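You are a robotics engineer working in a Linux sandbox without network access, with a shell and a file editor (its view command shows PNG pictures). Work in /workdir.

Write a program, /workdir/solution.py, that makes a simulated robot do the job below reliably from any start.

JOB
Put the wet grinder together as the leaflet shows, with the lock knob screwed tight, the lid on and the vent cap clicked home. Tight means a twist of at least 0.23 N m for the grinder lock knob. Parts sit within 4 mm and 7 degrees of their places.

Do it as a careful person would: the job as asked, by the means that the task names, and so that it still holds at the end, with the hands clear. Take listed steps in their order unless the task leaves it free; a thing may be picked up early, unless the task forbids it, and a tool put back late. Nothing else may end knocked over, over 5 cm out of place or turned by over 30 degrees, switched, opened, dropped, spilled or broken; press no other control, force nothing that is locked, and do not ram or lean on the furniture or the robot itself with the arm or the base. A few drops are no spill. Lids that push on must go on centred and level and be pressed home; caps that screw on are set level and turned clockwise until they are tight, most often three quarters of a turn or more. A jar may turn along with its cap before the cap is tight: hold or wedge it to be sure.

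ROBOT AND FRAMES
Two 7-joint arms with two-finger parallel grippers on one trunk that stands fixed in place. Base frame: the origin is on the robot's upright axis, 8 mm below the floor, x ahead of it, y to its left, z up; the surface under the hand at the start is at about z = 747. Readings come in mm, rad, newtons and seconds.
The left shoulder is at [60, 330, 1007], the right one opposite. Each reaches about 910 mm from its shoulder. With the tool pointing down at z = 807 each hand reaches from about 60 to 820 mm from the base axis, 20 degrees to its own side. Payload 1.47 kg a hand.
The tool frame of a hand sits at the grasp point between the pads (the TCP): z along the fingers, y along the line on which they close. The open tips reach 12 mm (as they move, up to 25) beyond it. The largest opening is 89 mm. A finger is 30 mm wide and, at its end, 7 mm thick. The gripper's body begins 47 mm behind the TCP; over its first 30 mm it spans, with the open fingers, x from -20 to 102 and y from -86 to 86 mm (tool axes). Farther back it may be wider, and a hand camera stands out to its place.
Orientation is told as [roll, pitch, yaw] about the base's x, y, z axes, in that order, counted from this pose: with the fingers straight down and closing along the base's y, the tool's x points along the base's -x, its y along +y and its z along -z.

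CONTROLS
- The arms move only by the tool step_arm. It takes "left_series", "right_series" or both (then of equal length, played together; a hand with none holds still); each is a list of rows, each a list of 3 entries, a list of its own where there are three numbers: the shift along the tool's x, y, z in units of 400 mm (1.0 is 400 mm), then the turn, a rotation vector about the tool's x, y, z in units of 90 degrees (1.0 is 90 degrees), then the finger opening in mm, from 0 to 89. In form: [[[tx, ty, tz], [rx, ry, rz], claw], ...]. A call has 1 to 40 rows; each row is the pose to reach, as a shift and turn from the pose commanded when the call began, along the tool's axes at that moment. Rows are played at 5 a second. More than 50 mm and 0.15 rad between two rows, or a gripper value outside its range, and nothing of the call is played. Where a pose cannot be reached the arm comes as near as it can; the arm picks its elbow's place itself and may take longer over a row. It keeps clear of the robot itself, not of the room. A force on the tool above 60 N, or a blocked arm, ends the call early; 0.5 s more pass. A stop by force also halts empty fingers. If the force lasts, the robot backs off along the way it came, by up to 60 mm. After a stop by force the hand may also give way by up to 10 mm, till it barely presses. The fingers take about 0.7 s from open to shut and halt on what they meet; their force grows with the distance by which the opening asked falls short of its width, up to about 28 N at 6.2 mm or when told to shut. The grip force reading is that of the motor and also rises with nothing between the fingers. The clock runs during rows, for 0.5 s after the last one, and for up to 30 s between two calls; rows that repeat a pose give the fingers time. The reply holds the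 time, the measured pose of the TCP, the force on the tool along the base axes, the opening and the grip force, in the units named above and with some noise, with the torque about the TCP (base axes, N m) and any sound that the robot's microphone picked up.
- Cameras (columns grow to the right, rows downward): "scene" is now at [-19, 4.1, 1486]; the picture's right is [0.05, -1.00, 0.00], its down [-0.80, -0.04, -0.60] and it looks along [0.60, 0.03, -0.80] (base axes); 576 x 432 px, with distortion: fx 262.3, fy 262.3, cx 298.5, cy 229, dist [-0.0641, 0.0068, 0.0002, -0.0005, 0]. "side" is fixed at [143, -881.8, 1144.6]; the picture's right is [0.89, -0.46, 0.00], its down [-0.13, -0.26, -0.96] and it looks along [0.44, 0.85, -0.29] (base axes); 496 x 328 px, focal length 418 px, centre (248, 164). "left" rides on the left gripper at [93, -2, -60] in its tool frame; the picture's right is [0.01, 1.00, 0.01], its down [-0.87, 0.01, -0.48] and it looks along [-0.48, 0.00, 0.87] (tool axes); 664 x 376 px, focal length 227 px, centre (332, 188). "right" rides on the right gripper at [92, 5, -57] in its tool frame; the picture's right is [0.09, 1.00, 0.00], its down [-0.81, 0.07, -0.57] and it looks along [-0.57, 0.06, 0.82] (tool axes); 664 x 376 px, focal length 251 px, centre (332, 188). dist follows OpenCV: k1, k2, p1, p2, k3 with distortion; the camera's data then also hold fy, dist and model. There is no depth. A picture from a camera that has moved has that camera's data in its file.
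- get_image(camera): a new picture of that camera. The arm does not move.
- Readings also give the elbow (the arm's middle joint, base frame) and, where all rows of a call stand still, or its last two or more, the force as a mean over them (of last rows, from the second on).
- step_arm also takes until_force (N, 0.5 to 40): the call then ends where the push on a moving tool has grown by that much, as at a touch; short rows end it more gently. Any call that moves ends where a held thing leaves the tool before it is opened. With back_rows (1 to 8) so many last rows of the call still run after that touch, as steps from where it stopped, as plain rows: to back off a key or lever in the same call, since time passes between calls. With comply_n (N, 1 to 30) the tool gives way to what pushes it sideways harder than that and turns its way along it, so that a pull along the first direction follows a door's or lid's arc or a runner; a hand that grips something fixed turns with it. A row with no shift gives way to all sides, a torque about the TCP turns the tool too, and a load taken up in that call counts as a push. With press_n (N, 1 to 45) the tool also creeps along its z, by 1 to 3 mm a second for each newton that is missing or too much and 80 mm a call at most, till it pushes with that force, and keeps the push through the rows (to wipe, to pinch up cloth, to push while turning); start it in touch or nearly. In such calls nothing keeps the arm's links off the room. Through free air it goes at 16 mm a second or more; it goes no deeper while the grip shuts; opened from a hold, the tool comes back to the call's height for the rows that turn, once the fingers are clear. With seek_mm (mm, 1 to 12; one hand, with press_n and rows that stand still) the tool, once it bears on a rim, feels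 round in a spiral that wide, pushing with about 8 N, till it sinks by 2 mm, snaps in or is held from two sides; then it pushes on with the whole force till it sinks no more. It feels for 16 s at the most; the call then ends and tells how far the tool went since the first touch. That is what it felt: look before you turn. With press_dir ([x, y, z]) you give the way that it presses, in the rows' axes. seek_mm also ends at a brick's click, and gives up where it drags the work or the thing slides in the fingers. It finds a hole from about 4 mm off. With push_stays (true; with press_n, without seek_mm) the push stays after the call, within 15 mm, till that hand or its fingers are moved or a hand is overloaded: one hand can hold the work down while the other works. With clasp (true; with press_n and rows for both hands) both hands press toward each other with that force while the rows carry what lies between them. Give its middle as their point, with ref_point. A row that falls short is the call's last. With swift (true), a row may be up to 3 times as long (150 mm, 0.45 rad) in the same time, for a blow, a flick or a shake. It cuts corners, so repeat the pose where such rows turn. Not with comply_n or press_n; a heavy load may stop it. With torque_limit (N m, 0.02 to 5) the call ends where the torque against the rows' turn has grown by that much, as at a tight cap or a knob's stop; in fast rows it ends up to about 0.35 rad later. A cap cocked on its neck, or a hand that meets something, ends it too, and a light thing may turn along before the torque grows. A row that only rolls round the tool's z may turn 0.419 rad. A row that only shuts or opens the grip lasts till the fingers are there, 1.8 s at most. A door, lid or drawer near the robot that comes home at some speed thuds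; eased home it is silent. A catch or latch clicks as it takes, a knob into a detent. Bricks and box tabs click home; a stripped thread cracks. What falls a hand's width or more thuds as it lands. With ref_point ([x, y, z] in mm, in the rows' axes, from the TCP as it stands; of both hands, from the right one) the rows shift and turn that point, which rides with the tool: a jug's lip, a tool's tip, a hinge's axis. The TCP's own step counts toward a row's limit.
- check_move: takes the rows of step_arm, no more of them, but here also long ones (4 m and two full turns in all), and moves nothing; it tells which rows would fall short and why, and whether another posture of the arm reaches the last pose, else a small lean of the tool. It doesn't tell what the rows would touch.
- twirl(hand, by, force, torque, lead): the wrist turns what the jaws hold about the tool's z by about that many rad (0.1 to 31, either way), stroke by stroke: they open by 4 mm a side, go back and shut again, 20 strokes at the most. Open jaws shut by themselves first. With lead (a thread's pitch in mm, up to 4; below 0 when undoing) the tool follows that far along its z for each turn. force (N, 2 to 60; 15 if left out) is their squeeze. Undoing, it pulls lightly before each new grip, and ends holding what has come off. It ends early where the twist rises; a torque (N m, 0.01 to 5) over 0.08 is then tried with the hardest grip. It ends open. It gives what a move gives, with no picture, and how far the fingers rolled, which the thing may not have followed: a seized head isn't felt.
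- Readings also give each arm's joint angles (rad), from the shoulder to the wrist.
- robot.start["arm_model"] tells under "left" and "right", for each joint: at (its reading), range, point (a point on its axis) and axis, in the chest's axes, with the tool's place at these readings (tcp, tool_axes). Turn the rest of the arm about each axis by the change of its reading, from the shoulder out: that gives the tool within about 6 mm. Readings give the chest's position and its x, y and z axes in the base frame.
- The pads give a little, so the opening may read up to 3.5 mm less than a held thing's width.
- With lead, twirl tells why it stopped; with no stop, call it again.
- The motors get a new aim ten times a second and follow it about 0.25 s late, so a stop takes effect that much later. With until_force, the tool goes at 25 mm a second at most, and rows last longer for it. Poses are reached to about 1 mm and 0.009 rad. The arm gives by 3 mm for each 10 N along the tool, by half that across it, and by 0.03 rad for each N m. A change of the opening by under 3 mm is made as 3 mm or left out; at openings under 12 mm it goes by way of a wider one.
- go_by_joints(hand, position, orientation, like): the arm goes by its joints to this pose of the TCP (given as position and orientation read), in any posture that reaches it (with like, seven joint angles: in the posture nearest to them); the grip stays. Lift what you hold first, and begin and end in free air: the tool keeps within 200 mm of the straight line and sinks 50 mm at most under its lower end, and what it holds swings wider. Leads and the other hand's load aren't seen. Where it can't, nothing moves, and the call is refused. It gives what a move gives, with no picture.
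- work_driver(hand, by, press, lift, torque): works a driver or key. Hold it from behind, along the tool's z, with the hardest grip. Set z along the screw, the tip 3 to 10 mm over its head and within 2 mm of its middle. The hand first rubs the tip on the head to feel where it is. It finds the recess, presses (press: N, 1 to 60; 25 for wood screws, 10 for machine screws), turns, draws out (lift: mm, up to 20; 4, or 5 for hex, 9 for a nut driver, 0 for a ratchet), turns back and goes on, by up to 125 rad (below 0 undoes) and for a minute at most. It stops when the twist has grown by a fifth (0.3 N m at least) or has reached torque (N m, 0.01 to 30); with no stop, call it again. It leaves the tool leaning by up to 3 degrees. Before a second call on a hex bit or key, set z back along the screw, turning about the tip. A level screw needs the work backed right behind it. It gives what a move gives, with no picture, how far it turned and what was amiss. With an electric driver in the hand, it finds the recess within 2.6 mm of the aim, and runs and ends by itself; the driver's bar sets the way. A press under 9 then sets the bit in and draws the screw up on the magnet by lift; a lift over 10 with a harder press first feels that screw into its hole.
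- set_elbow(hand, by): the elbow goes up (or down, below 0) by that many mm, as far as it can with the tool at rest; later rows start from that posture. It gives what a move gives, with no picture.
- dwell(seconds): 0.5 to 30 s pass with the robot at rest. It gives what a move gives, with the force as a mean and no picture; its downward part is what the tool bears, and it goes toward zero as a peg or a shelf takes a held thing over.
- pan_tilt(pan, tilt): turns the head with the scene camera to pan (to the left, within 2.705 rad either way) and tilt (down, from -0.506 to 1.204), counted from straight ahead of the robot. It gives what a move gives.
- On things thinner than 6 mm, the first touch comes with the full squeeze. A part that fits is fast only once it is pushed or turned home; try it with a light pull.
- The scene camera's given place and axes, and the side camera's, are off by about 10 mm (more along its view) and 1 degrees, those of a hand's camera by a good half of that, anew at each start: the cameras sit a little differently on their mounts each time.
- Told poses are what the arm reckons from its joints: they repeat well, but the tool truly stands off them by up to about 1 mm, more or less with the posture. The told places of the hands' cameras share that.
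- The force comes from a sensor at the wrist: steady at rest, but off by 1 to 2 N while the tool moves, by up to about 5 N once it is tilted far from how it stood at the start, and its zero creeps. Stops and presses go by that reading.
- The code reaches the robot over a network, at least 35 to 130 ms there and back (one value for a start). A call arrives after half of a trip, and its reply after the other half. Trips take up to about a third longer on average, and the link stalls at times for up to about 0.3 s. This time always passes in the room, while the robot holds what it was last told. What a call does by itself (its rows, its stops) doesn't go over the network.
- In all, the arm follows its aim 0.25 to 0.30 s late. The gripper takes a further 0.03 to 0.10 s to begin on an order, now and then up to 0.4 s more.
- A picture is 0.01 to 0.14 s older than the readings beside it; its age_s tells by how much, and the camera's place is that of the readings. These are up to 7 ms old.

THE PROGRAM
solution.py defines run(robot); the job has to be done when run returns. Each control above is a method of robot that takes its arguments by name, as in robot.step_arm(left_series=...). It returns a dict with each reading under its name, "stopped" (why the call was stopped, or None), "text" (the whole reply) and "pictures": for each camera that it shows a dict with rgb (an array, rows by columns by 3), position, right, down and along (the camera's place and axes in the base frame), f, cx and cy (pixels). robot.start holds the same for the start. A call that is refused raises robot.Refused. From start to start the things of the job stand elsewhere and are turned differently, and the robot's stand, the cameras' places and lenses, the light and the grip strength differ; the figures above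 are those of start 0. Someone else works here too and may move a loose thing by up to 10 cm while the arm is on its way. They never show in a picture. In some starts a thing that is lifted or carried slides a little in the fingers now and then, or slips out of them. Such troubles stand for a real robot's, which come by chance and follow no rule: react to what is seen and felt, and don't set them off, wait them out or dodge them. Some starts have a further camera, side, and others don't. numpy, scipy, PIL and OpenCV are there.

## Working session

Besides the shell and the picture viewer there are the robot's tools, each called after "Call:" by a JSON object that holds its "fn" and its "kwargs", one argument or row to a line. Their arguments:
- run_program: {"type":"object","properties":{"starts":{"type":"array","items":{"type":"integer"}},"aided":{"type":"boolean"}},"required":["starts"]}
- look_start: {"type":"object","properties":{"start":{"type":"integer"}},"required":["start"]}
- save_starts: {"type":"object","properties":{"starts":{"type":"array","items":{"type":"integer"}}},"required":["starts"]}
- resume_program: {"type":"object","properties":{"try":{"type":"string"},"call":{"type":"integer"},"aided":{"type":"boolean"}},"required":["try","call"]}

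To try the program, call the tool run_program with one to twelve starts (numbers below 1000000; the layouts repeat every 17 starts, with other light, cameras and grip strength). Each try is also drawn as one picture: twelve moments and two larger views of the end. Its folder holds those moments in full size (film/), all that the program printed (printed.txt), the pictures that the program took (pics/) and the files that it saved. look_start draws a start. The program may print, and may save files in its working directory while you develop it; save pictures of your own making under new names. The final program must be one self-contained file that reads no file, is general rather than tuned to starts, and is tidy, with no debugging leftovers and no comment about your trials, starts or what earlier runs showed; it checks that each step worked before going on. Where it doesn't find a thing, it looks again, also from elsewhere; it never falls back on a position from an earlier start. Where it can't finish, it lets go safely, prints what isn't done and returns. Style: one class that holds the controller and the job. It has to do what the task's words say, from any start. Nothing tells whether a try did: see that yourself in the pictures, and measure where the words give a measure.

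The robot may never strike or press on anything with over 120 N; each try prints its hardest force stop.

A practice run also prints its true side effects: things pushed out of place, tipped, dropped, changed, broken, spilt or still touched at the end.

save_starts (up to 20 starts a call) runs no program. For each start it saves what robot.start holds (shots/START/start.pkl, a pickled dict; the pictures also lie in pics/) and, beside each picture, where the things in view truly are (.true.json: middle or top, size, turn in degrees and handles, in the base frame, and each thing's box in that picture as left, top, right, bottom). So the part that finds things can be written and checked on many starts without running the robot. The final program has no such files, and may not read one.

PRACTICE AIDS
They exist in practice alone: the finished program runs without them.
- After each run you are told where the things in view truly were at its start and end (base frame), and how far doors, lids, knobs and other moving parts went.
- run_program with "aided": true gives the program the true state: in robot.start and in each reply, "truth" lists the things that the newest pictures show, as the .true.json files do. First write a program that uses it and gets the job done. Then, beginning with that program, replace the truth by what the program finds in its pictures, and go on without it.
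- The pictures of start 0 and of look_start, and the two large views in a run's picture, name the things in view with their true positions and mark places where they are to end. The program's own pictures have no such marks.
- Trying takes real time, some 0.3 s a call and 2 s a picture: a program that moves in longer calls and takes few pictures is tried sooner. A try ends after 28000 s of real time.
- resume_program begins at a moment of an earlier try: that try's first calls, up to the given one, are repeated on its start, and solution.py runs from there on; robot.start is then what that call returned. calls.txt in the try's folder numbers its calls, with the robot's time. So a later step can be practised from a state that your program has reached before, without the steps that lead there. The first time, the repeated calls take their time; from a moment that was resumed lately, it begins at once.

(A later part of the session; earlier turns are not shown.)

View /workdir/v/a.png

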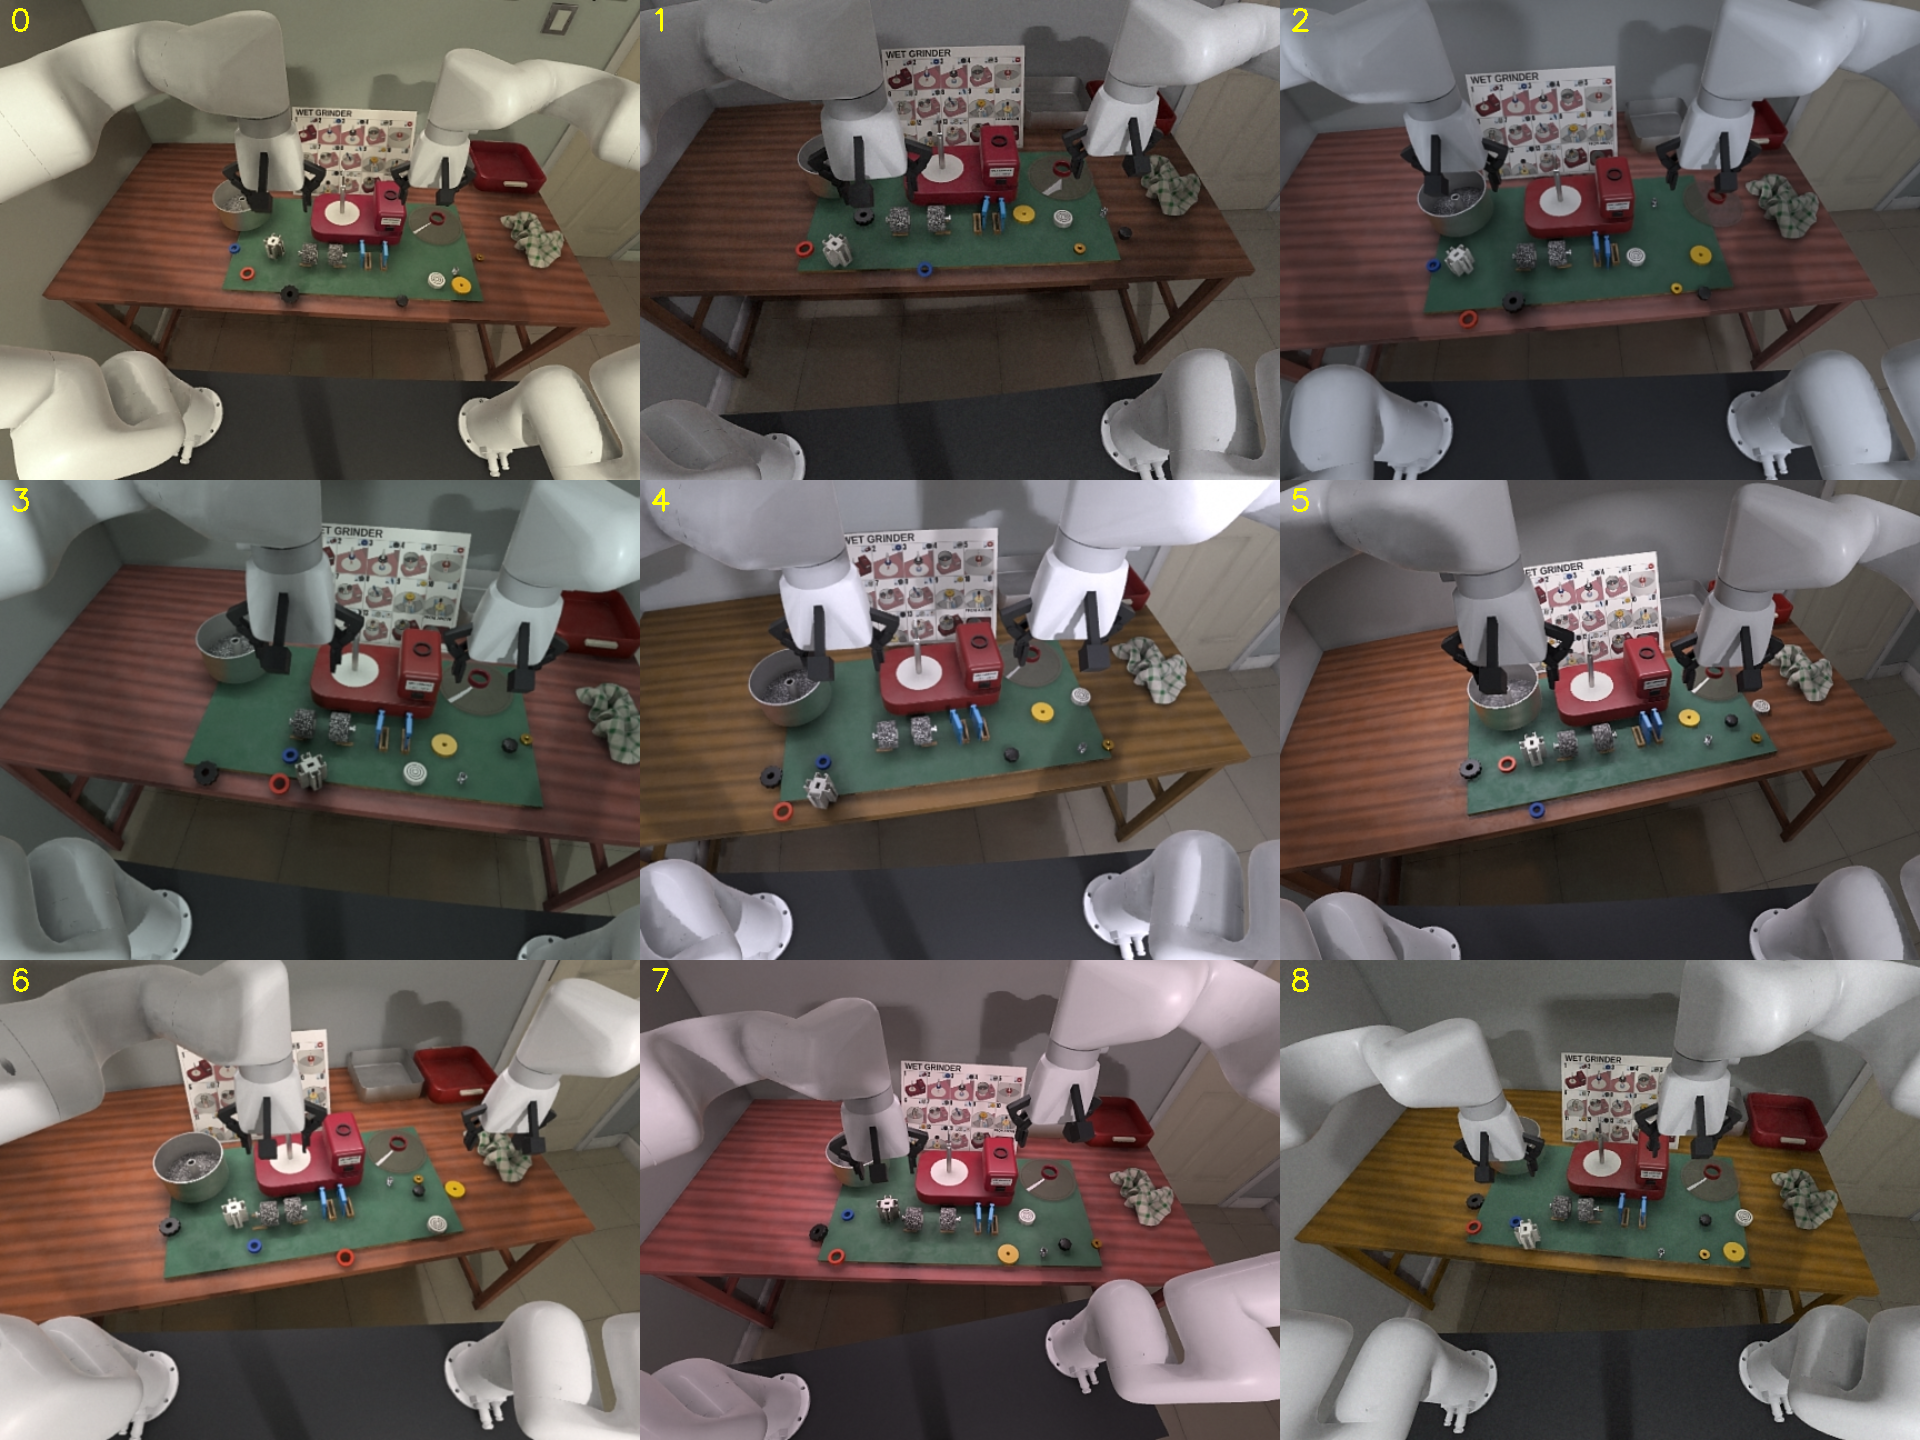

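View /workdir/v/b.png

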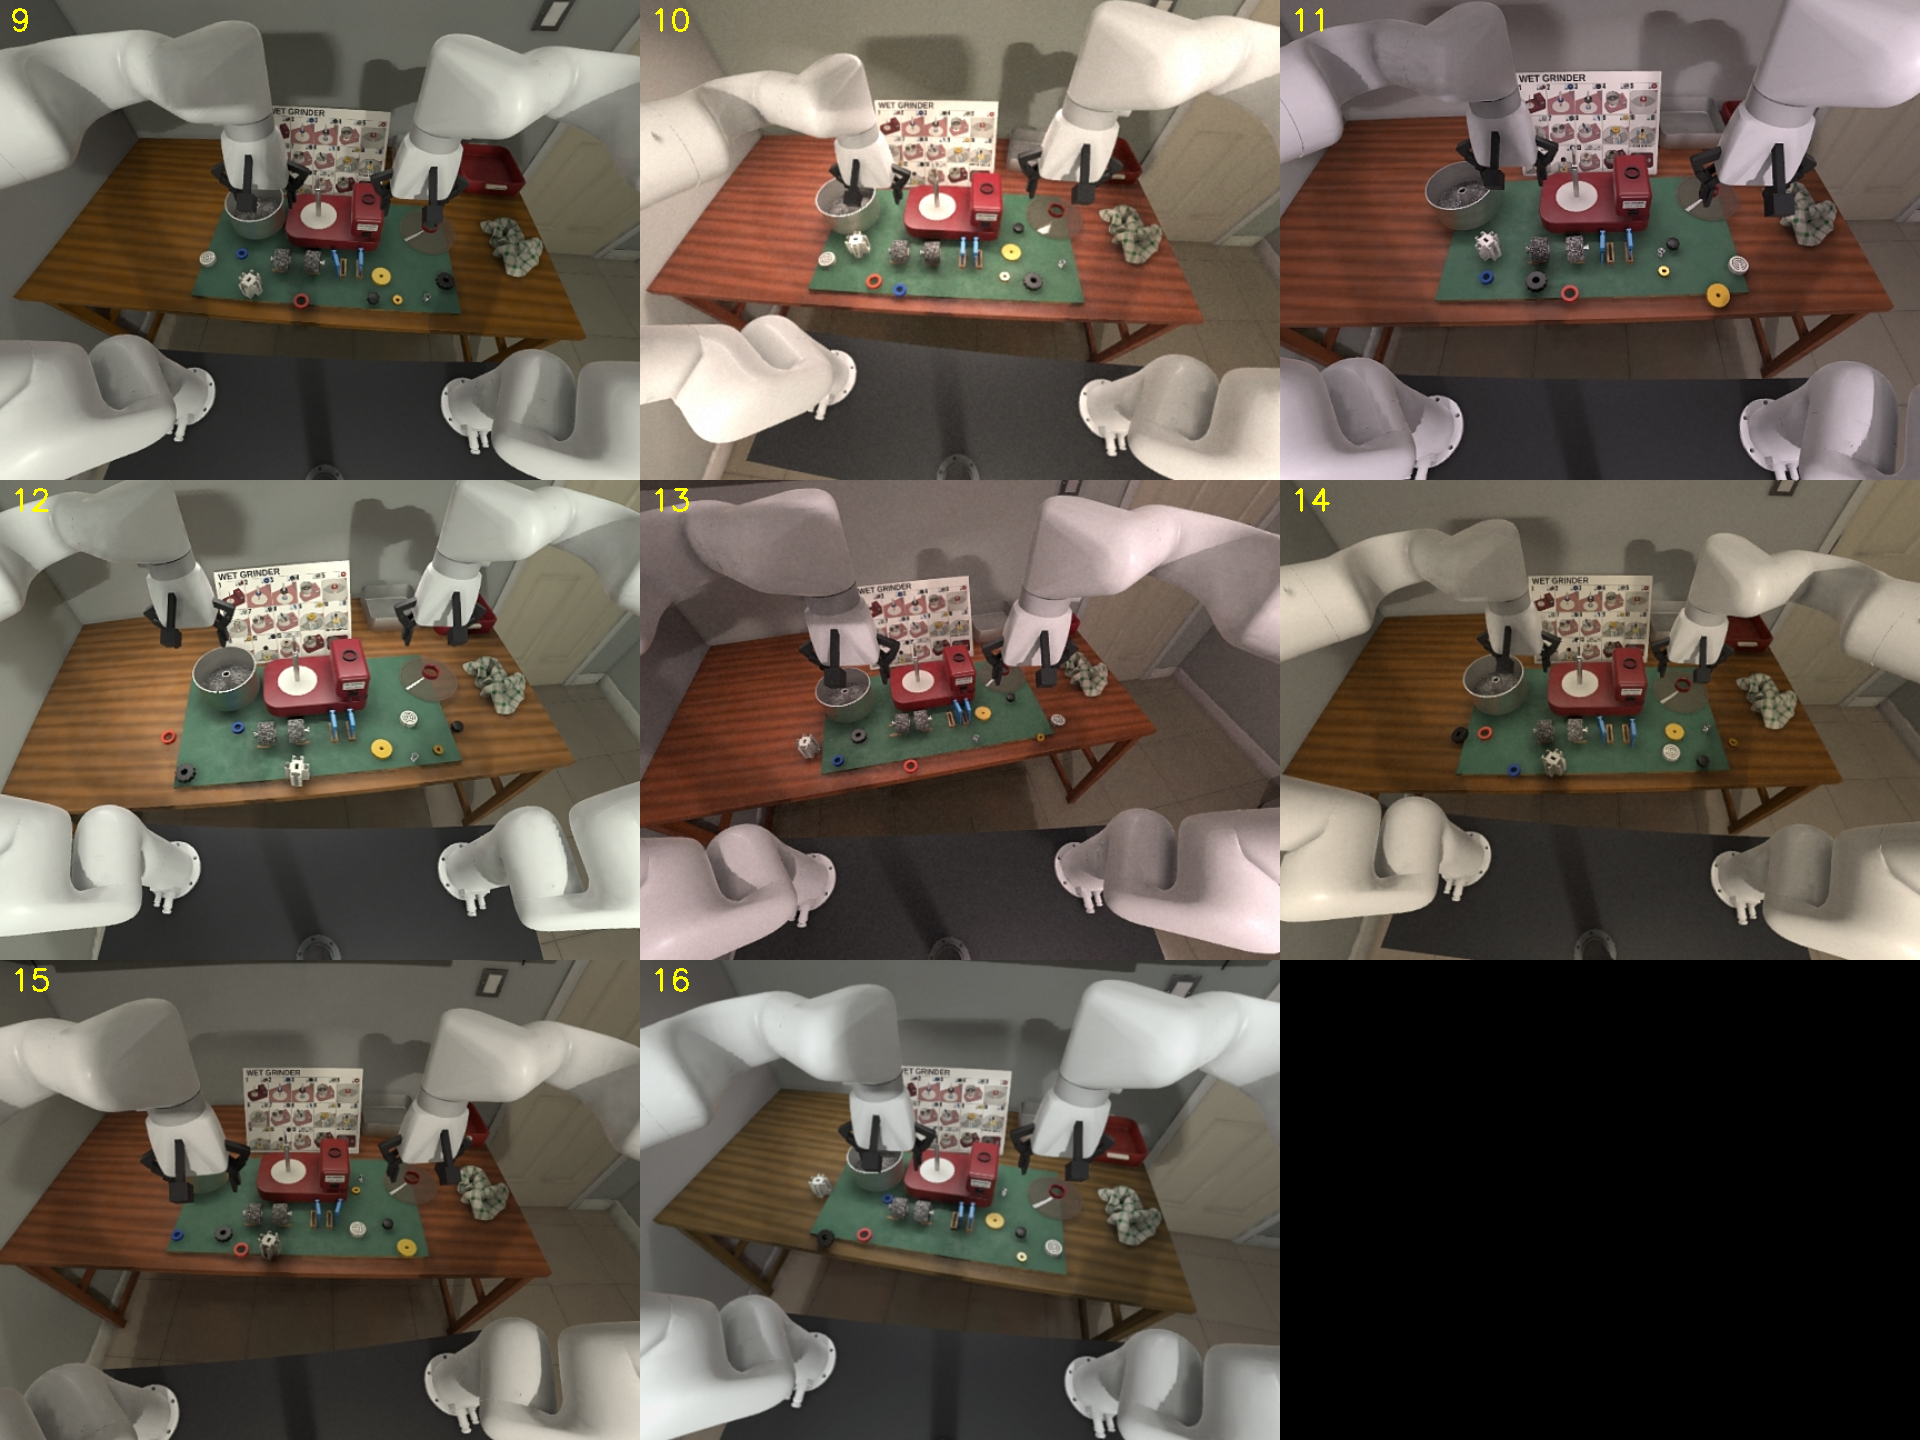

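```bash
cd /workdir && cat > tr.py <<'E'
import json,glob,pickle
import numpy as np
def things(s):
    out={}
    for f in sorted(glob.glob(f'shots/{s}/pics/000_*.true.json')):
        for t in json.load(open(f))['things']:
            out[(t['name'],tuple(t['centre']))]=t
    return [out[k] for k in sorted(out)]
if __name__=='__main__':
    rows={}
    for s in range(17):
        for t in things(s):
            rows.setdefault(t['name'],[]).append((s,t))
    for n,r in rows.items():
        print(n)
        print('; '.join(f"{s}:{[int(x) for x in t['centre']]} {[int(x) for x in t['size']]} y{int(t['yaw'])} t{t['tilt']}".replace(', ',',') for s,t in r))
E
python3 tr.py; python3 -c "
import pickle
for s in range(17):
    d=pickle.load(open(f'/workdir/shots/{s}/start.pkl','rb'))
    print(s,d['left_position'],d['right_position'],d['head pan, tilt'],[(c,p['f']) for c,p in d['pictures'].items()])
import numpy,scipy,cv2;print(numpy.__version__,scipy.__version__,cv2.__version__)
"
```

```text
black drive coupling
0:[377,147,764] [47,47,17] y-71 t23; 1:[633,196,760] [49,49,18] y118 t0; 2:[335,175,754] [47,47,17] y63 t0; 3:[364,333,746] [48,48,17] y163 t17; 4:[373,361,740] [47,47,17] y-125 t0; 5:[472,307,766] [48,48,17] y-7 t0; 6:[419,357,753] [47,47,17] y-43 t0; 7:[479,282,759] [49,49,18] y-66 t16; 8:[560,437,742] [50,50,18] y-31 t0; 9:[389,-335,756] [48,48,17] y59 t0; 10:[368,-168,765] [49,49,18] y-25 t0; 11:[384,158,755] [47,47,17] y57 t0; 12:[298,352,751] [48,48,17] y-101 t0; 13:[466,263,765] [46,46,17] y68 t0; 14:[396,449,764] [49,49,18] y-27 t17; 15:[511,200,752] [47,47,17] y130 t0; 16:[385,394,757] [48,48,17] y163 t22
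blue batter wiper
0:[505,-122,791] [60,11,63] y179 t1; 0:[508,-55,790] [60,11,63] y-178 t0; 1:[581,-159,784] [63,12,66] y176 t0; 1:[592,-119,784] [63,12,66] y165 t0; 2:[454,-49,777] [60,11,63] y-178 t0; 2:[467,-22,778] [60,11,63] y-176 t1; 3:[497,-84,776] [61,11,64] y178 t1; 3:[499,-23,775] [61,11,64] y174 t0; 4:[462,-62,774] [60,11,63] y-165 t0; 4:[473,-109,774] [60,11,63] y-167 t0; 5:[554,-122,790] [61,11,64] y-166 t0; 5:[561,-149,790] [61,11,64] y-170 t1; 6:[466,-34,776] [60,11,63] y-175 t0; 6:[475,-83,776] [60,11,63] y-171 t0; 7:[423,-216,789] [63,12,66] y160 t1; 7:[432,-182,789] [63,12,66] y169 t1; 8:[480,-82,779] [64,12,67] y173 t1; 8:[494,-20,778] [64,12,67] y171 t0; 9:[420,-12,780] [62,12,64] y-166 t0; 9:[429,-82,780] [62,12,64] y178 t1; 10:[431,39,790] [63,12,66] y-177 t1; 10:[436,2,789] [63,12,66] y-178 t0; 11:[471,-2,778] [61,11,64] y179 t0; 11:[477,-70,779] [61,11,64] y-178 t1; 12:[433,-40,775] [62,12,65] y-174 t1; 12:[438,-88,775] [62,12,65] y-174 t1; 13:[534,-55,787] [59,11,62] y-164 t0; 13:[538,-87,787] [59,11,62] y-172 t0; 14:[426,-73,793] [63,12,66] y-175 t0; 14:[427,16,793] [63,12,66] y-164 t0; 15:[537,-143,776] [61,11,64] y159 t0; 15:[539,-83,776] [61,11,64] y180 t1; 16:[484,-36,785] [61,12,64] y175 t1; 16:[484,-4,784] [61,12,64] y179 t0
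blue shaft seal
0:[533,343,764] [34,34,11] y130 t0; 1:[458,40,754] [35,35,12] y105 t33; 2:[444,394,752] [34,34,11] y59 t0; 3:[425,163,749] [34,34,11] y14 t0; 4:[401,243,748] [34,34,11] y163 t0; 5:[362,140,752] [34,34,11] y52 t0; 6:[360,137,751] [34,34,11] y170 t0; 7:[526,200,761] [36,36,12] y13 t0; 8:[472,290,751] [36,36,12] y-126 t0; 9:[462,280,753] [35,35,12] y138 t0; 10:[302,205,762] [36,36,12] y-155 t0; 11:[395,284,752] [34,34,11] y13 t0; 12:[443,231,748] [35,35,12] y-118 t0; 13:[380,314,762] [33,33,11] y87 t0; 14:[294,254,766] [35,35,12] y0 t0; 15:[521,341,750] [34,34,11] y158 t0; 16:[549,237,758] [35,35,12] y-29 t0
brass spring collar
0:[535,-434,753] [26,26,10] y-107 t0; 1:[476,-337,756] [27,27,11] y133 t0; 2:[359,-212,751] [26,26,10] y150 t0; 3:[526,-356,748] [27,27,10] y-98 t0; 4:[408,-414,748] [26,26,10] y-87 t0; 5:[523,-404,763] [27,27,10] y164 t0; 6:[558,-307,750] [26,26,10] y-65 t0; 7:[302,-507,761] [28,28,11] y108 t0; 8:[350,-241,751] [28,28,11] y-3 t0; 9:[325,-187,753] [27,27,11] y-17 t0; 10:[376,-88,761] [28,28,11] y-15 t0; 11:[415,-155,752] [27,27,10] y-109 t0; 12:[369,-326,748] [27,27,11] y11 t0; 13:[444,-316,758] [26,26,10] y10 t41; 14:[437,-390,754] [27,27,11] y150 t0; 15:[639,-221,749] [27,27,10] y89 t0; 16:[373,-186,757] [27,27,11] y-26 t0
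clear grinder lid
0:[663,-310,780] [182,182,43] y108 t0; 1:[733,-356,774] [190,190,45] y-99 t0; 2:[634,-366,765] [182,182,43] y-123 t6; 3:[676,-257,765] [185,185,44] y-175 t0; 4:[681,-276,764] [182,182,43] y-5 t0; 5:[749,-342,780] [184,184,44] y66 t0; 6:[672,-263,767] [182,182,43] y-176 t0; 7:[565,-457,778] [192,192,45] y-171 t0; 8:[625,-315,768] [193,193,46] y137 t0; 9:[577,-315,770] [187,187,44] y-44 t0; 10:[625,-256,779] [191,191,45] y-149 t0; 11:[670,-310,768] [184,184,44] y-43 t0; 12:[630,-351,765] [188,188,45] y-123 t0; 13:[728,-237,778] [179,179,42] y173 t0; 14:[625,-246,783] [190,190,45] y-60 t0; 15:[653,-410,766] [184,184,44] y-108 t0; 16:[608,-316,774] [186,186,44] y-38 t0
grinder lock knob
0:[368,-166,761] [34,34,24] y-19 t10; 1:[513,-470,752] [35,35,25] y-2 t0; 2:[346,-276,748] [34,34,24] y171 t10; 3:[499,-311,755] [34,34,25] y-152 t0; 4:[391,-180,755] [34,34,24] y3 t0; 5:[578,-350,770] [34,34,25] y-150 t0; 6:[512,-297,757] [34,34,24] y104 t0; 7:[312,-409,768] [36,36,26] y93 t0; 8:[456,-262,758] [36,36,26] y124 t0; 9:[324,-118,760] [35,35,25] y167 t0; 10:[553,-131,769] [36,36,26] y133 t0; 11:[493,-185,759] [34,34,25] y103 t0; 12:[447,-401,743] [35,35,25] y161 t0; 13:[605,-247,768] [33,33,24] y-104 t0; 14:[357,-278,773] [35,35,26] y104 t0; 15:[491,-287,756] [34,34,25] y-162 t0; 16:[451,-188,764] [35,35,25] y83 t0
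pressure spring
0:[470,-336,769] [17,17,21] y-67 t0; 1:[582,-434,762] [18,18,22] y-139 t0; 2:[634,-192,756] [17,17,21] y-134 t0; 3:[409,-201,754] [17,17,21] y-87 t0; 4:[402,-348,753] [17,17,21] y-123 t0; 5:[522,-277,768] [17,17,21] y48 t0; 6:[550,-224,755] [17,17,21] y101 t0; 7:[303,-342,766] [18,18,22] y54 t0; 8:[359,-123,756] [18,18,22] y0 t0; 9:[333,-270,758] [17,17,21] y87 t0; 10:[435,-258,767] [18,18,22] y164 t0; 11:[469,-153,757] [17,17,21] y-87 t0; 12:[346,-255,753] [17,17,21] y135 t0; 13:[443,-108,767] [17,17,20] y-17 t0; 14:[474,-308,771] [18,18,22] y-59 t0; 15:[686,-248,754] [17,17,21] y11 t0; 16:[609,-145,763] [17,17,21] y-102 t0
red thrust bush
0:[440,281,764] [41,41,11] y101 t0; 1:[542,338,757] [43,43,12] y169 t0; 2:[301,280,740] [41,41,11] y-51 t0; 3:[359,173,743] [42,42,11] y-179 t17; 4:[290,321,737] [41,41,11] y-176 t0; 5:[481,219,764] [42,42,11] y94 t0; 6:[327,-84,745] [41,41,11] y-170 t17; 7:[389,224,761] [43,43,12] y124 t0; 8:[457,412,751] [44,44,12] y157 t0; 9:[312,81,753] [42,42,12] y115 t0; 10:[320,284,762] [43,43,12] y-28 t0; 11:[353,75,752] [42,42,11] y-115 t0; 12:[416,438,736] [43,43,12] y-11 t0; 13:[360,95,751] [41,41,11] y55 t0; 14:[406,370,766] [43,43,12] y-6 t0; 15:[453,145,750] [42,42,11] y-162 t0; 16:[406,279,758] [42,42,12] y-42 t0
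roller stone
0:[501,16,790] [62,62,54] y179 t90; 0:[503,106,790] [62,62,54] y-1 t90; 1:[586,-3,783] [65,65,57] y177 t90; 1:[592,102,783] [65,65,57] y-4 t90; 2:[449,158,777] [62,62,54] y4 t90; 2:[455,68,777] [62,62,54] y-176 t90; 3:[495,56,774] [63,63,55] y178 t90; 3:[497,147,774] [63,63,55] y-1 t90; 4:[450,102,773] [62,62,55] y5 t90; 4:[458,12,773] [62,62,55] y-175 t90; 5:[515,77,789] [63,63,55] y10 t90; 5:[533,-20,789] [63,63,55] y-169 t90; 6:[438,108,776] [62,62,54] y5 t90; 6:[449,35,776] [62,62,54] y-172 t90; 7:[441,-103,788] [65,65,57] y169 t90; 7:[463,6,788] [65,65,57] y-11 t90; 8:[492,74,778] [66,66,58] y-179 t90; 8:[505,158,778] [66,66,58] y-7 t90; 9:[426,49,779] [64,64,56] y174 t90; 9:[430,152,779] [64,64,56] y-2 t90; 10:[415,229,788] [65,65,57] y3 t90; 10:[418,134,789] [65,65,57] y8 t90; 11:[463,161,777] [63,63,55] y2 t90; 11:[466,60,778] [63,63,55] y-173 t90; 12:[407,145,774] [64,64,56] y6 t90; 12:[417,53,774] [64,64,56] y-174 t90; 13:[495,128,787] [61,61,54] y3 t90; 13:[507,57,787] [61,61,54] y-171 t90; 14:[415,187,793] [65,65,57] y8 t90; 14:[425,87,793] [65,65,57] y-175 t90; 15:[549,22,775] [63,63,55] y173 t90; 15:[561,112,775] [63,63,55] y-7 t90; 16:[490,105,784] [63,63,56] y175 t90; 16:[498,189,784] [63,63,56] y-3 t90
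steel grinder drum
0:[698,341,805] [176,176,92] y119 t0; 1:[807,283,799] [184,184,96] y121 t0; 2:[623,357,792] [176,176,92] y-165 t0; 3:[709,354,790] [179,179,93] y-149 t0; 4:[594,335,788] [177,177,92] y-173 t0; 5:[679,235,804] [179,179,93] y-94 t0; 6:[584,317,791] [176,176,92] y-107 t0; 7:[727,158,804] [186,186,97] y74 t0; 8:[757,333,794] [187,187,98] y48 t0; 9:[611,253,795] [181,181,94] y95 t0; 10:[571,429,804] [186,186,97] y91 t0; 11:[631,385,793] [179,179,93] y174 t0; 12:[593,277,790] [182,182,95] y21 t0; 13:[611,318,802] [174,174,91] y-26 t0; 14:[571,365,809] [184,184,96] y-147 t0; 15:[772,288,790] [178,178,93] y80 t0; 16:[669,294,799] [181,181,94] y45 t0
wet grinder base
0:[659,-41,868] [291,188,219] y-91 t0; 1:[748,-68,865] [304,196,228] y-93 t0; 3:[654,-3,854] [295,190,222] y-92 t0; 9:[588,-1,860] [298,192,224] y-92 t0; 12:[586,15,855] [300,194,226] y-84 t0; 14:[595,46,875] [304,196,228] y-85 t0
white stone holder
0:[529,211,786] [55,55,54] y165 t0; 1:[513,245,779] [58,58,57] y-131 t0; 2:[443,318,773] [55,55,54] y145 t0; 3:[380,108,771] [56,56,55] y-56 t0; 4:[321,233,770] [55,55,55] y-12 t0; 5:[508,152,785] [56,56,55] y14 t0; 6:[444,188,772] [55,55,54] y106 t0; 7:[511,73,784] [58,58,57] y84 t0; 8:[416,241,774] [59,59,58] y-171 t0; 9:[347,225,775] [57,57,56] y-27 t0; 10:[427,360,785] [58,58,57] y-83 t0; 11:[474,289,774] [56,56,55] y-128 t0; 12:[299,53,770] [57,57,56] y-4 t0; 13:[429,414,772] [54,54,54] y178 t0; 14:[315,141,789] [58,58,57] y63 t0; 15:[447,62,771] [56,56,55] y152 t0; 16:[576,475,768] [57,57,56] y90 t0
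white vent cap
0:[437,-273,766] [47,47,15] y66 t0; 1:[574,-320,759] [49,49,16] y-143 t0; 2:[453,-122,753] [47,47,15] y-96 t0; 3:[411,-104,751] [48,48,15] y89 t0; 4:[551,-387,750] [47,47,15] y-172 t0; 5:[636,-455,754] [48,48,15] y-39 t0; 6:[407,-325,752] [47,47,15] y144 t0; 7:[427,-335,763] [49,49,16] y-60 t0; 8:[467,-382,753] [50,50,16] y155 t0; 9:[438,383,755] [48,48,15] y152 t0; 10:[375,449,764] [49,49,16] y54 t0; 11:[433,-345,754] [47,47,15] y-3 t0; 12:[472,-260,750] [48,48,16] y-101 t0; 13:[511,-395,753] [46,46,15] y-175 t0; 14:[382,-190,768] [49,49,16] y131 t0; 15:[486,-195,751] [47,47,15] y-79 t0; 16:[410,-282,760] [48,48,15] y154 t0
yellow keeper disc
0:[422,-343,764] [54,54,10] y-62 t0; 1:[600,-222,756] [57,57,11] y-156 t0; 2:[453,-290,751] [54,54,10] y123 t0; 3:[490,-169,748] [55,55,10] y115 t0; 4:[510,-277,748] [55,55,10] y172 t0; 5:[600,-243,763] [55,55,10] y62 t0; 6:[529,-408,739] [54,54,10] y173 t0; 7:[316,-243,761] [57,57,11] y107 t0; 8:[355,-324,751] [58,58,11] y110 t0; 9:[400,-146,753] [56,56,11] y117 t0; 10:[463,-108,761] [57,57,11] y-167 t0; 11:[352,-278,749] [55,55,10] y21 t21; 12:[374,-170,748] [56,56,11] y-95 t0; 13:[545,-142,762] [54,54,10] y-88 t0; 14:[456,-207,766] [57,57,11] y157 t0; 15:[409,-323,749] [55,55,10] y-6 t0; 16:[492,-112,757] [56,56,11] y-155 t0
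green work board
2:[537,29,747] [749,393,24] y-86 t0; 4:[541,-25,743] [752,395,24] y-85 t0; 5:[617,-43,759] [760,399,25] y-80 t0; 6:[534,3,746] [751,394,24] y-82 t0; 7:[517,-149,756] [791,415,26] y-101 t0; 8:[570,6,746] [797,418,26] y-97 t0; 10:[505,92,757] [789,414,26] y-87 t0; 11:[548,28,747] [760,399,25] y-88 t0; 16:[567,53,753] [769,404,25] y-95 t0
0 [371.4, 124.7, 1116.1] [465.6, -172.6, 1054.3] [0.049, 0.927] [('scene', 262.3), ('right', 250.8), ('left', 226.6), ('side', 418.3)]
1 [383.8, 78.1, 1090.2] [441.5, -300.7, 1053.3] [-0.113, 0.873] [('scene', 332.6), ('right', 214.8), ('left', 227.0), ('side', 438.4)]
2 [416.3, 202.9, 1062.4] [414.3, -206.5, 1056.0] [-0.002, 0.955] [('scene', 305.7), ('right', 223.6), ('left', 215.9), ('side', 450.6)]
3 [376.8, 105.8, 1090.2] [427.9, -175.1, 1037.3] [0.12, 0.929] [('scene', 347.6), ('right', 244.7), ('left', 226.4), ('side', 414.2)]
4 [373.5, 118.5, 1095.3] [348.0, -179.6, 1120.5] [-0.049, 0.958] [('scene', 336.8), ('right', 255.5), ('left', 235.1), ('side', 450.6)]
5 [377.8, 102.2, 1135.9] [414.5, -206.0, 1083.6] [-0.056, 0.908] [('scene', 325.0), ('right', 232.3), ('left', 220.1), ('side', 441.5)]
6 [387.9, 53.8, 1075.9] [425.5, -362.2, 1034.8] [-0.023, 0.946] [('scene', 308.5), ('right', 236.4), ('left', 224.4), ('side', 450.6)]
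7 [390.5, 31.5, 1077.5] [373.0, -274.2, 1131.7] [-0.199, 0.927] [('scene', 259.0), ('right', 231.3), ('left', 242.9), ('side', 412.0)]
8 [410.1, 214.6, 1040.4] [371.7, -121.8, 1124.7] [-0.03, 0.923] [('scene', 274.9), ('right', 218.9), ('left', 218.7), ('side', 407.5)]
9 [368.3, 131.1, 1090.5] [363.3, -147.0, 1083.8] [0.021, 0.946] [('scene', 252.9), ('right', 220.1), ('left', 249.3), ('side', 450.6)]
10 [399.7, 233.6, 1038.6] [367.2, -135.7, 1120.3] [0.112, 0.948] [('scene', 250.5), ('right', 228.3), ('left', 217.4), ('side', 450.6)]
11 [434.1, 159.2, 1056.7] [333.7, -203.8, 1117.4] [0.012, 0.922] [('scene', 310.2), ('right', 208.5), ('left', 232.4), ('side', 415.0)]
12 [434.4, 233.5, 1086.1] [445.3, -225.0, 1075.6] [0.023, 0.96] [('scene', 276.8), ('right', 220.8), ('left', 231.9), ('side', 450.6)]
13 [360.5, 153.3, 1121.8] [357.7, -159.3, 1113.2] [-0.026, 0.922] [('scene', 244.3), ('right', 233.5), ('left', 244.6), ('side', 383.5)]
14 [418.7, 196.7, 1061.4] [435.0, -158.1, 1049.8] [0.072, 0.941] [('scene', 258.8), ('right', 209.7), ('left', 251.2), ('side', 450.6)]
15 [368.2, 133.4, 1116.2] [387.6, -253.7, 1087.1] [-0.098, 0.871] [('scene', 270.2), ('right', 230.0), ('left', 234.3), ('side', 416.1)]
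16 [366.7, 138.0, 1116.2] [359.0, -157.3, 1133.9] [0.082, 0.894] [('scene', 260.8), ('right', 223.6), ('left', 214.8), ('side', 393.8)]
2.3.5 1.16.1 4.12.0
```

```bash
cd /workdir && cat > geo.py <<'E'
import numpy as np, cv2, json, pickle
def ray(c,u,v):
    if 'dist' in c:
        K=np.array([[c['f'],0,c['cx']],[0,c.get('fy',c['f']),c['cy']],[0,0,1]])
        x,y=cv2.undistortPoints(np.array([[[u,v]]],float),K,np.array(c['dist'],float))[0,0]
    else: x,y=(u-c['cx'])/c['f'],(v-c['cy'])/c['f']
    d=np.array(c['right'])*x+np.array(c['down'])*y+np.array(c['along'])
    return np.array(c['position'],float),d/np.linalg.norm(d)
def tri(rays):
    A=np.zeros((3,3));b=np.zeros(3)
    for o,d in rays:
        M=np.eye(3)-np.outer(d,d);A+=M;b+=M@o
    return np.linalg.solve(A,b)
def onz(c,u,v,z):
    o,d=ray(c,u,v);return o+d*(z-o[2])/d[2]
E
python3 -c "
from geo import *
d=pickle.load(open('shots/0/start.pkl','rb'))['pictures']
print(tri([ray(d['scene'],263,97),ray(d['side'],322,82)]))
print(tri([ray(d['scene'],376,101),ray(d['side'],431,99)]))
print(onz(d['side'],375,217,747),onz(d['right'],285,253,747),onz(d['right'],490,255,747))
for s in range(17):
    d=pickle.load(open(f'shots/{s}/start.pkl','rb'))
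    for h in ['left','right']:
        c=d['pictures'][h]
        print(s,h,np.round(c['position']-d[h+'_position'],1),c['along'],c['right'],c['f'],c['cx'],c['cy'],c.get('dist'),c['rgb'].shape)
"
cat > solution.py <<'E'
import numpy as np, os, sys, pickle, time
from scipy.spatial.transform import Rotation as Rot
R0=np.diag([-1.,1.,-1.])
def ori(r,p,y): return Rot.from_euler('xyz',[r,p,y]).as_matrix()@R0
class X:
    def __init__(s,robot):
        s.r=robot; s.st=robot.start
        s.mount={}
        for h in ('left','right'):
            p,R=s.pose(h); c=s.st['pictures'][h]
            s.mount[h]=(R.T@(c['position']-p),R.T@np.array([c['right'],c['down'],c['along']]).T)
    def pose(s,h): return np.array(s.st[h+'_position']),ori(*s.st[h+'_orientation'])
    def move(s,h,p,R,claw=89,**kw):
        p0,Ra=s.pose(h)
        d=Ra.T@(np.array(p)-p0); w=Rot.from_matrix(Ra.T@R).as_rotvec()
        n=int(max(np.linalg.norm(d)/45,np.linalg.norm(w)/.14))+1
        rows=[[list(d*k/n/400),list(w*k/n/(np.pi/2)),claw] for k in range(1,n+1)]
        t=time.time()
        s.st=s.r.step_arm(**{h+'_series':rows+[rows[-1]]},**kw)
        q,Rq=s.pose(h)
        print('move',h,np.round(p),'err',np.round(q-p,1),np.round(Rot.from_matrix(Rq@R.T).as_rotvec(),3),s.st['stopped'],list(s.st['pictures']),round(time.time()-t,1),s.st[h+'_joint angles'])
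    def aim(s,h,target,dist,R):
        o,C=s.mount[h]
        cam=np.array(target)-R@C[:,2]*dist
        s.move(h,cam-R@o,R)
    def pic(s,h):
        t=time.time()
        r=s.r.get_image(camera=h); print('pic',round(time.time()-t,1)); return r
def run(robot):
    print(os.getcwd(),sys.path,os.path.exists('/workdir/geo.py'),dir(robot))
    x=X(robot)
    x.move('right',[400,-400,1080],ori(0,0,0))
    print(x.st['text']); print(x.st.keys())
    x.aim('left',[920,-30,900],300,ori(0,-.45,0)); r=x.pic('left'); print(r['text']); print(r.keys())
    x.move('left',[400,400,1080],ori(0,0,0))
    x.pic('scene')
    x.aim('right',[920,-30,900],300,ori(0,-.3,0)); r=x.pic('right')
E
```

```text
[ 950.92375026  184.63301865 1010.47603411]
[ 938.20642158 -234.84438158 1012.51006844]
[ 810.74391886 -226.15451272  747.        ] [ 808.08709089 -226.92226004  747.        ] [776.1370134  221.72360218 747.        ]
0 left [-92.9  -2.9  59.9] [ 0.4835 -0.0023 -0.8753] [-0.006   1.     -0.0059] 226.6 332.0 188.0 None (376, 664, 3)
0 right [-92.9   6.   58.1] [ 0.5711  0.0571 -0.8189] [-0.0919  0.9958  0.0054] 250.8 332.0 188.0 None (376, 664, 3)
1 left [-85.1   1.2  59.8] [ 0.4651  0.0447 -0.8841] [-0.0914  0.9958  0.0022] 227.0 332.0 188.0 None (376, 664, 3)
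1 right [-94.2  -1.6  62.1] [ 0.5633 -0.0501 -0.8247] [-0.0557  0.9936 -0.0984] 214.8 332.0 188.0 None (376, 664, 3)
2 left [-84.4  -5.1  57.8] [ 0.5847  0.0679 -0.8085] [-0.0249  0.9976  0.0659] 215.9 332.0 188.0 None (376, 664, 3)
2 right [-89.7  -4.   62.5] [ 0.5648 -0.0673 -0.8224] [ 0.0885  0.9958 -0.0207] 223.6 332.0 188.0 None (376, 664, 3)
3 left [-83.   -7.4  56.1] [ 0.5328 -0.0092 -0.8462] [0.0204 0.9998 0.0019] 226.4 332.0 188.0 None (376, 664, 3)
3 right [-92.1  -1.4  58.8] [ 0.5328  0.022  -0.846 ] [0.0191 0.9991 0.038 ] 244.7 332.0 188.0 None (376, 664, 3)
4 left [-89.    4.9  61. ] [ 0.5132 -0.0536 -0.8566] [-0.009   0.9977 -0.0679] 235.1 332.0 188.0 None (376, 664, 3)
4 right [-86.4  -4.8  62.9] [ 0.5075  0.0499 -0.8602] [-0.0883  0.9961  0.0057] 255.5 332.0 188.0 None (376, 664, 3)
5 left [-90.6  -2.1  58.7] [ 0.4601  0.0146 -0.8877] [-0.0713  0.9972 -0.0205] 220.1 332.0 188.0 None (376, 664, 3)
5 right [-87.1  -1.1  57.5] [ 0.5576 -0.0541 -0.8283] [ 0.0392  0.9985 -0.0387] 232.3 332.0 188.0 None (376, 664, 3)
6 left [-83.6  -4.4  59.4] [ 0.5811 -0.0238 -0.8135] [-0.0713  0.9942 -0.0801] 224.4 332.0 188.0 None (376, 664, 3)
6 right [-85.2  -3.6  59.2] [ 0.534  -0.0066 -0.8455] [0.0704 0.9969 0.0368] 236.4 332.0 188.0 None (376, 664, 3)
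7 left [-89.1  -3.2  56.3] [ 0.5672 -0.0279 -0.8232] [ 0.0093  0.9996 -0.0274] 242.9 332.0 188.0 None (376, 664, 3)
7 right [-87.4   2.   59.8] [ 0.5869  0.027  -0.8092] [0.0645 0.9947 0.0801] 231.3 332.0 188.0 None (376, 664, 3)
8 left [-86.1  -5.2  56.9] [ 0.5269 -0.0603 -0.8478] [ 0.1063  0.9943 -0.0045] 218.7 332.0 188.0 None (376, 664, 3)
8 right [-84.5   1.9  59. ] [ 0.5555 -0.0417 -0.8305] [ 0.028   0.9992 -0.0314] 218.9 332.0 188.0 None (376, 664, 3)
9 left [-91.   -5.7  60.4] [ 0.4624 -0.0549 -0.885 ] [-0.0149  0.9975 -0.0696] 249.3 332.0 188.0 None (376, 664, 3)
9 right [-90.    4.9  61.4] [ 0.5377 -0.0652 -0.8407] [ 0.1136  0.9936 -0.0044] 220.1 332.0 188.0 None (376, 664, 3)
10 left [-89.4  -1.4  60.3] [ 0.4823  0.0196 -0.8758] [0.0562 0.997  0.0532] 217.4 332.0 188.0 None (376, 664, 3)
10 right [-85.5   1.9  58.5] [ 0.5123 -0.0404 -0.8579] [-0.0116  0.9985 -0.0539] 228.3 332.0 188.0 None (376, 664, 3)
11 left [-82.5  -0.9  57.1] [ 0.5475  0.0453 -0.8355] [-0.073   0.9973  0.0063] 232.4 332.0 188.0 None (376, 664, 3)
11 right [-87.7   4.4  60.3] [ 0.5274 -0.0025 -0.8496] [0.0216 0.9997 0.0105] 208.5 332.0 188.0 None (376, 664, 3)
12 left [-93.2  -2.5  62.6] [ 4.705e-01 -1.000e-04 -8.824e-01] [0.0184 0.9998 0.0098] 231.9 332.0 188.0 None (376, 664, 3)
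12 right [-90.9   0.3  59. ] [ 0.5028  0.0286 -0.8639] [-0.0179  0.9996  0.0226] 220.8 332.0 188.0 None (376, 664, 3)
13 left [-91.5   4.3  62. ] [ 0.5544 -0.0699 -0.8293] [ 0.0782  0.9964 -0.0317] 244.6 332.0 188.0 None (376, 664, 3)
13 right [-88.9   2.5  61.8] [ 0.5795  0.0128 -0.8149] [0.0496 0.9975 0.0509] 233.5 332.0 188.0 None (376, 664, 3)
14 left [-89.8   2.4  59.4] [ 0.5857  0.0566 -0.8086] [-0.0043  0.9978  0.0665] 251.2 332.0 188.0 None (376, 664, 3)
14 right [-91.   -5.   58.8] [ 0.5464  0.0299 -0.837 ] [-0.0181  0.9996  0.024 ] 209.7 332.0 188.0 None (376, 664, 3)
15 left [-88.4   3.4  61.8] [ 0.5738  0.0143 -0.8189] [0.0067 0.9998 0.0221] 234.3 332.0 188.0 None (376, 664, 3)
15 right [-91.7  -3.8  63.4] [ 0.578   0.0472 -0.8146] [-0.0528  0.9984  0.0204] 230.0 332.0 188.0 None (376, 664, 3)
16 left [-84.2  -4.6  56.4] [ 0.5843  0.0443 -0.8104] [0.0088 0.9981 0.061 ] 214.8 332.0 188.0 None (376, 664, 3)
16 right [-93.2   3.5  59.3] [ 0.5839 -0.0391 -0.8109] [0.0959 0.9952 0.0212] 223.6 332.0 188.0 None (376, 664, 3)
```

```bash
cd /workdir && python3 - <<'E'
s=open('solution.py').read()
s=s[:s.index('def run')]
open('xlib.py','w').write(s)
s+='''
def run(robot):
    print(os.getcwd(),sys.path,os.path.exists('/workdir/geo.py'))
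    x=X(robot)
    x.move('right',[400,-400,1080],ori(0,0,0))
    print(x.st['text']); print(x.st.keys())
    x.move('left',[450,200,1100],ori(0,0,1.6))
    x.move('left',[450,200,1100],ori(0,0,3.1))
    H=Rot.from_euler('y',-1.4).as_matrix()@ori(0,0,np.pi)
    x.move('left',[740,-20,1060],H); r=x.pic('left'); print(r['text']); print(r.keys())
    for y in (110,-20,-140):
        x.move('left',[840,y,1015],H); r=x.pic('left')
    H=Rot.from_euler('y',-1.15).as_matrix()@ori(0,0,np.pi)
    for y in (-140,-20,110):
        x.move('left',[790,y,1000],H); r=x.pic('left')
    x.move('left',[790,160,1000],H)
    x.move('left',[790,160,930],H); r=x.pic('left')
    x.move('left',[790,160,1050],H)
    x.move('left',[400,400,1080],ori(0,0,3.))
    x.pic('scene')
'''
open('solution.py','w').write(s)
E
```

```text
(no output)
```

Call:
{"fn": "run_program", "kwargs": {
  "starts": [0],
  "aided": true
}}

```text
start 0: the program ran to its end; ended at 28 s after 23 calls; force stops 0; side effects: none; picture: runs/002_start0/film.png
truly, at the start (base frame, mm): blue shaft seal middle [533.0, 343.0, 764.0], turned 130.0 degrees; black drive coupling middle [377.0, 147.0, 764.0], turned -71.0 degrees; steel grinder drum middle [698.0, 341.0, 805.0], turned 119.0 degrees; red thrust bush middle [440.0, 281.0, 764.0], turned 101.0 degrees; white stone holder middle [529.0, 211.0, 786.0], turned 165.0 degrees; roller stone middle [503.0, 106.0, 790.0], turned -1.0 degrees; blue batter wiper middle [508.0, -55.0, 790.0], turned -178.0 degrees; roller stone middle [501.0, 16.0, 790.0], turned 179.0 degrees; blue batter wiper middle [505.0, -122.0, 791.0], turned 179.0 degrees; yellow keeper disc middle [422.0, -343.0, 764.0], turned -62.0 degrees; pressure spring middle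 [470.0, -336.0, 769.0], turned -67.0 degrees; brass spring collar middle [535.0, -434.0, 753.0], turned -107.0 degrees; clear grinder lid middle [663.0, -310.0, 780.0], turned 108.0 degrees; grinder lock knob middle [368.0, -166.0, 761.0], turned -19.0 degrees; white vent cap middle [437.0, -273.0, 766.0], turned 66.0 degrees; wet grinder base middle [659.0, -41.0, 868.0], turned -91.0 degrees
truly, at the end (base frame, mm): blue shaft seal middle [533.0, 343.0, 764.0], turned 130.0 degrees; black drive coupling middle [377.0, 147.0, 764.0], turned -71.0 degrees; steel grinder drum middle [698.0, 341.0, 805.0], turned 119.0 degrees; red thrust bush middle [440.0, 281.0, 764.0], turned 101.0 degrees; white stone holder middle [529.0, 211.0, 786.0], turned 165.0 degrees; roller stone middle [503.0, 106.0, 790.0], turned -1.0 degrees; blue batter wiper middle [508.0, -55.0, 790.0], turned -178.0 degrees; roller stone middle [501.0, 16.0, 790.0], turned 179.0 degrees; blue batter wiper middle [505.0, -122.0, 791.0], turned 179.0 degrees; yellow keeper disc middle [422.0, -343.0, 764.0], turned -62.0 degrees; pressure spring middle [470.0, -336.0, 769.0], turned -67.0 degrees; brass spring collar middle [535.0, -434.0, 753.0], turned -107.0 degrees; clear grinder lid middle [663.0, -310.0, 780.0], turned 108.0 degrees; grinder lock knob middle [368.0, -166.0, 761.0], turned -19.0 degrees; white vent cap middle [437.0, -273.0, 766.0], turned 66.0 degrees
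 turn about the tool's z of: [6.283, -1.047]
chest position: [0.1, 0.0, 1007.0]
chest axes: [[1.0, -0.0001, 0.0], [0.0001, 1.0, 0.0], [0.0, 0.0, 1.0]]
head pan, tilt: [0.049, 0.927]
dict_keys(['stopped', 'text', 'time_s', 'left_position', 'left_orientation', 'left_ft_force', 'left_torque', 'left_opening', 'left_gripper_force', 'left_joint angles', 'left_elbow', 'right_position', 'right_orientation', 'right_ft_force', 'right_torque', 'right_opening', 'right_gripper_force', 'right_joint angles', 'right_elbow', "right joints allow a turn about the tool's z of", 'chest position', 'chest axes', 'head pan, tilt', 'truth', 'pictures'])
move left [ 450  200 1100] err [ 0.3  0.5 -0.6] [ 0.002  0.    -0.   ] None [] 2.0 [0.548, -0.227, -0.195, 1.895, -0.045, 1.47, -1.182]
move left [ 450  200 1100] err [-0.4 -0.3  0.2] [0.    0.002 0.   ] None [] 2.0 [0.382, -0.222, -0.052, 1.894, -0.01, 1.471, 0.291]
move left [ 740  -20 1060] err [-0.1 -0.4  1.3] [-0.003  0.002 -0.001] None [] 1.9 [0.579, 0.513, -0.009, 1.539, -1.981, 0.616, 2.178]
pic 0.5
taken
dict_keys(['stopped', 'text', 'taken', 'truth', 'pictures'])
move left [ 840  110 1015] err [0.1 0.4 0.4] [-0.001 -0.003  0.003] None [] 1.2 [0.333, 0.71, -0.049, 1.318, -2.307, 0.394, 2.433]
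pic 0.4
move left [ 840  -20 1015] err [-0.7  0.1 -0.4] [-0.    -0.002 -0.004] None [] 1.0 [0.466, 0.915, 0.026, 1.033, -1.934, 0.51, 2.046]
pic 0.4
move left [ 840 -140 1015] err [-0.9 30.9  1. ] [-0.    -0.002 -0.002] None [] 1.1 [0.567, 1.354, 0.192, 0.339, -1.632, 0.623, 1.538]
pic 0.4
move left [ 790 -140 1000] err [-0.3 -0.4 -0.8] [0.003 0.002 0.003] None [] 0.9 [0.574, 1.129, 0.302, 0.674, -1.452, 0.757, 1.419]
pic 0.4
move left [ 790  -20 1000] err [0.7 0.3 0.1] [ 0.003 -0.     0.001] None [] 0.9 [0.353, 0.754, 0.232, 1.271, -1.641, 0.546, 1.719]
pic 0.4
move left [ 790  110 1000] err [-0.4  0.4 -0.9] [-0.007 -0.    -0.002] None [] 1.0 [0.18, 0.565, 0.136, 1.524, -1.878, 0.311, 1.953]
pic 0.4
move left [ 790  160 1000] err [ 0.2 -0.1  0.7] [ 0.001 -0.001 -0.003] None [] 0.8 [0.108, 0.529, 0.115, 1.559, -1.988, 0.234, 2.028]
move left [790 160 930] err [ 0.   0.  -0.7] [ 0.001 -0.001 -0.003] None [] 0.9 [0.08, 0.632, 0.18, 1.571, -2.272, 0.326, 2.292]
pic 0.4
move left [ 790  160 1050] err [ 0.6 -0.4  0.9] [0.002 0.001 0.002] None [] 1.0 [0.094, 0.468, 0.12, 1.559, -1.721, 0.209, 1.756]
move left [ 400  400 1080] err [-1.4 -0.8 -0.3] [-0.001  0.    -0.   ] None [] 1.7 [-0.305, -0.452, 0.08, 2.149, 0.037, 1.443, -0.379]
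pic 0.6
```

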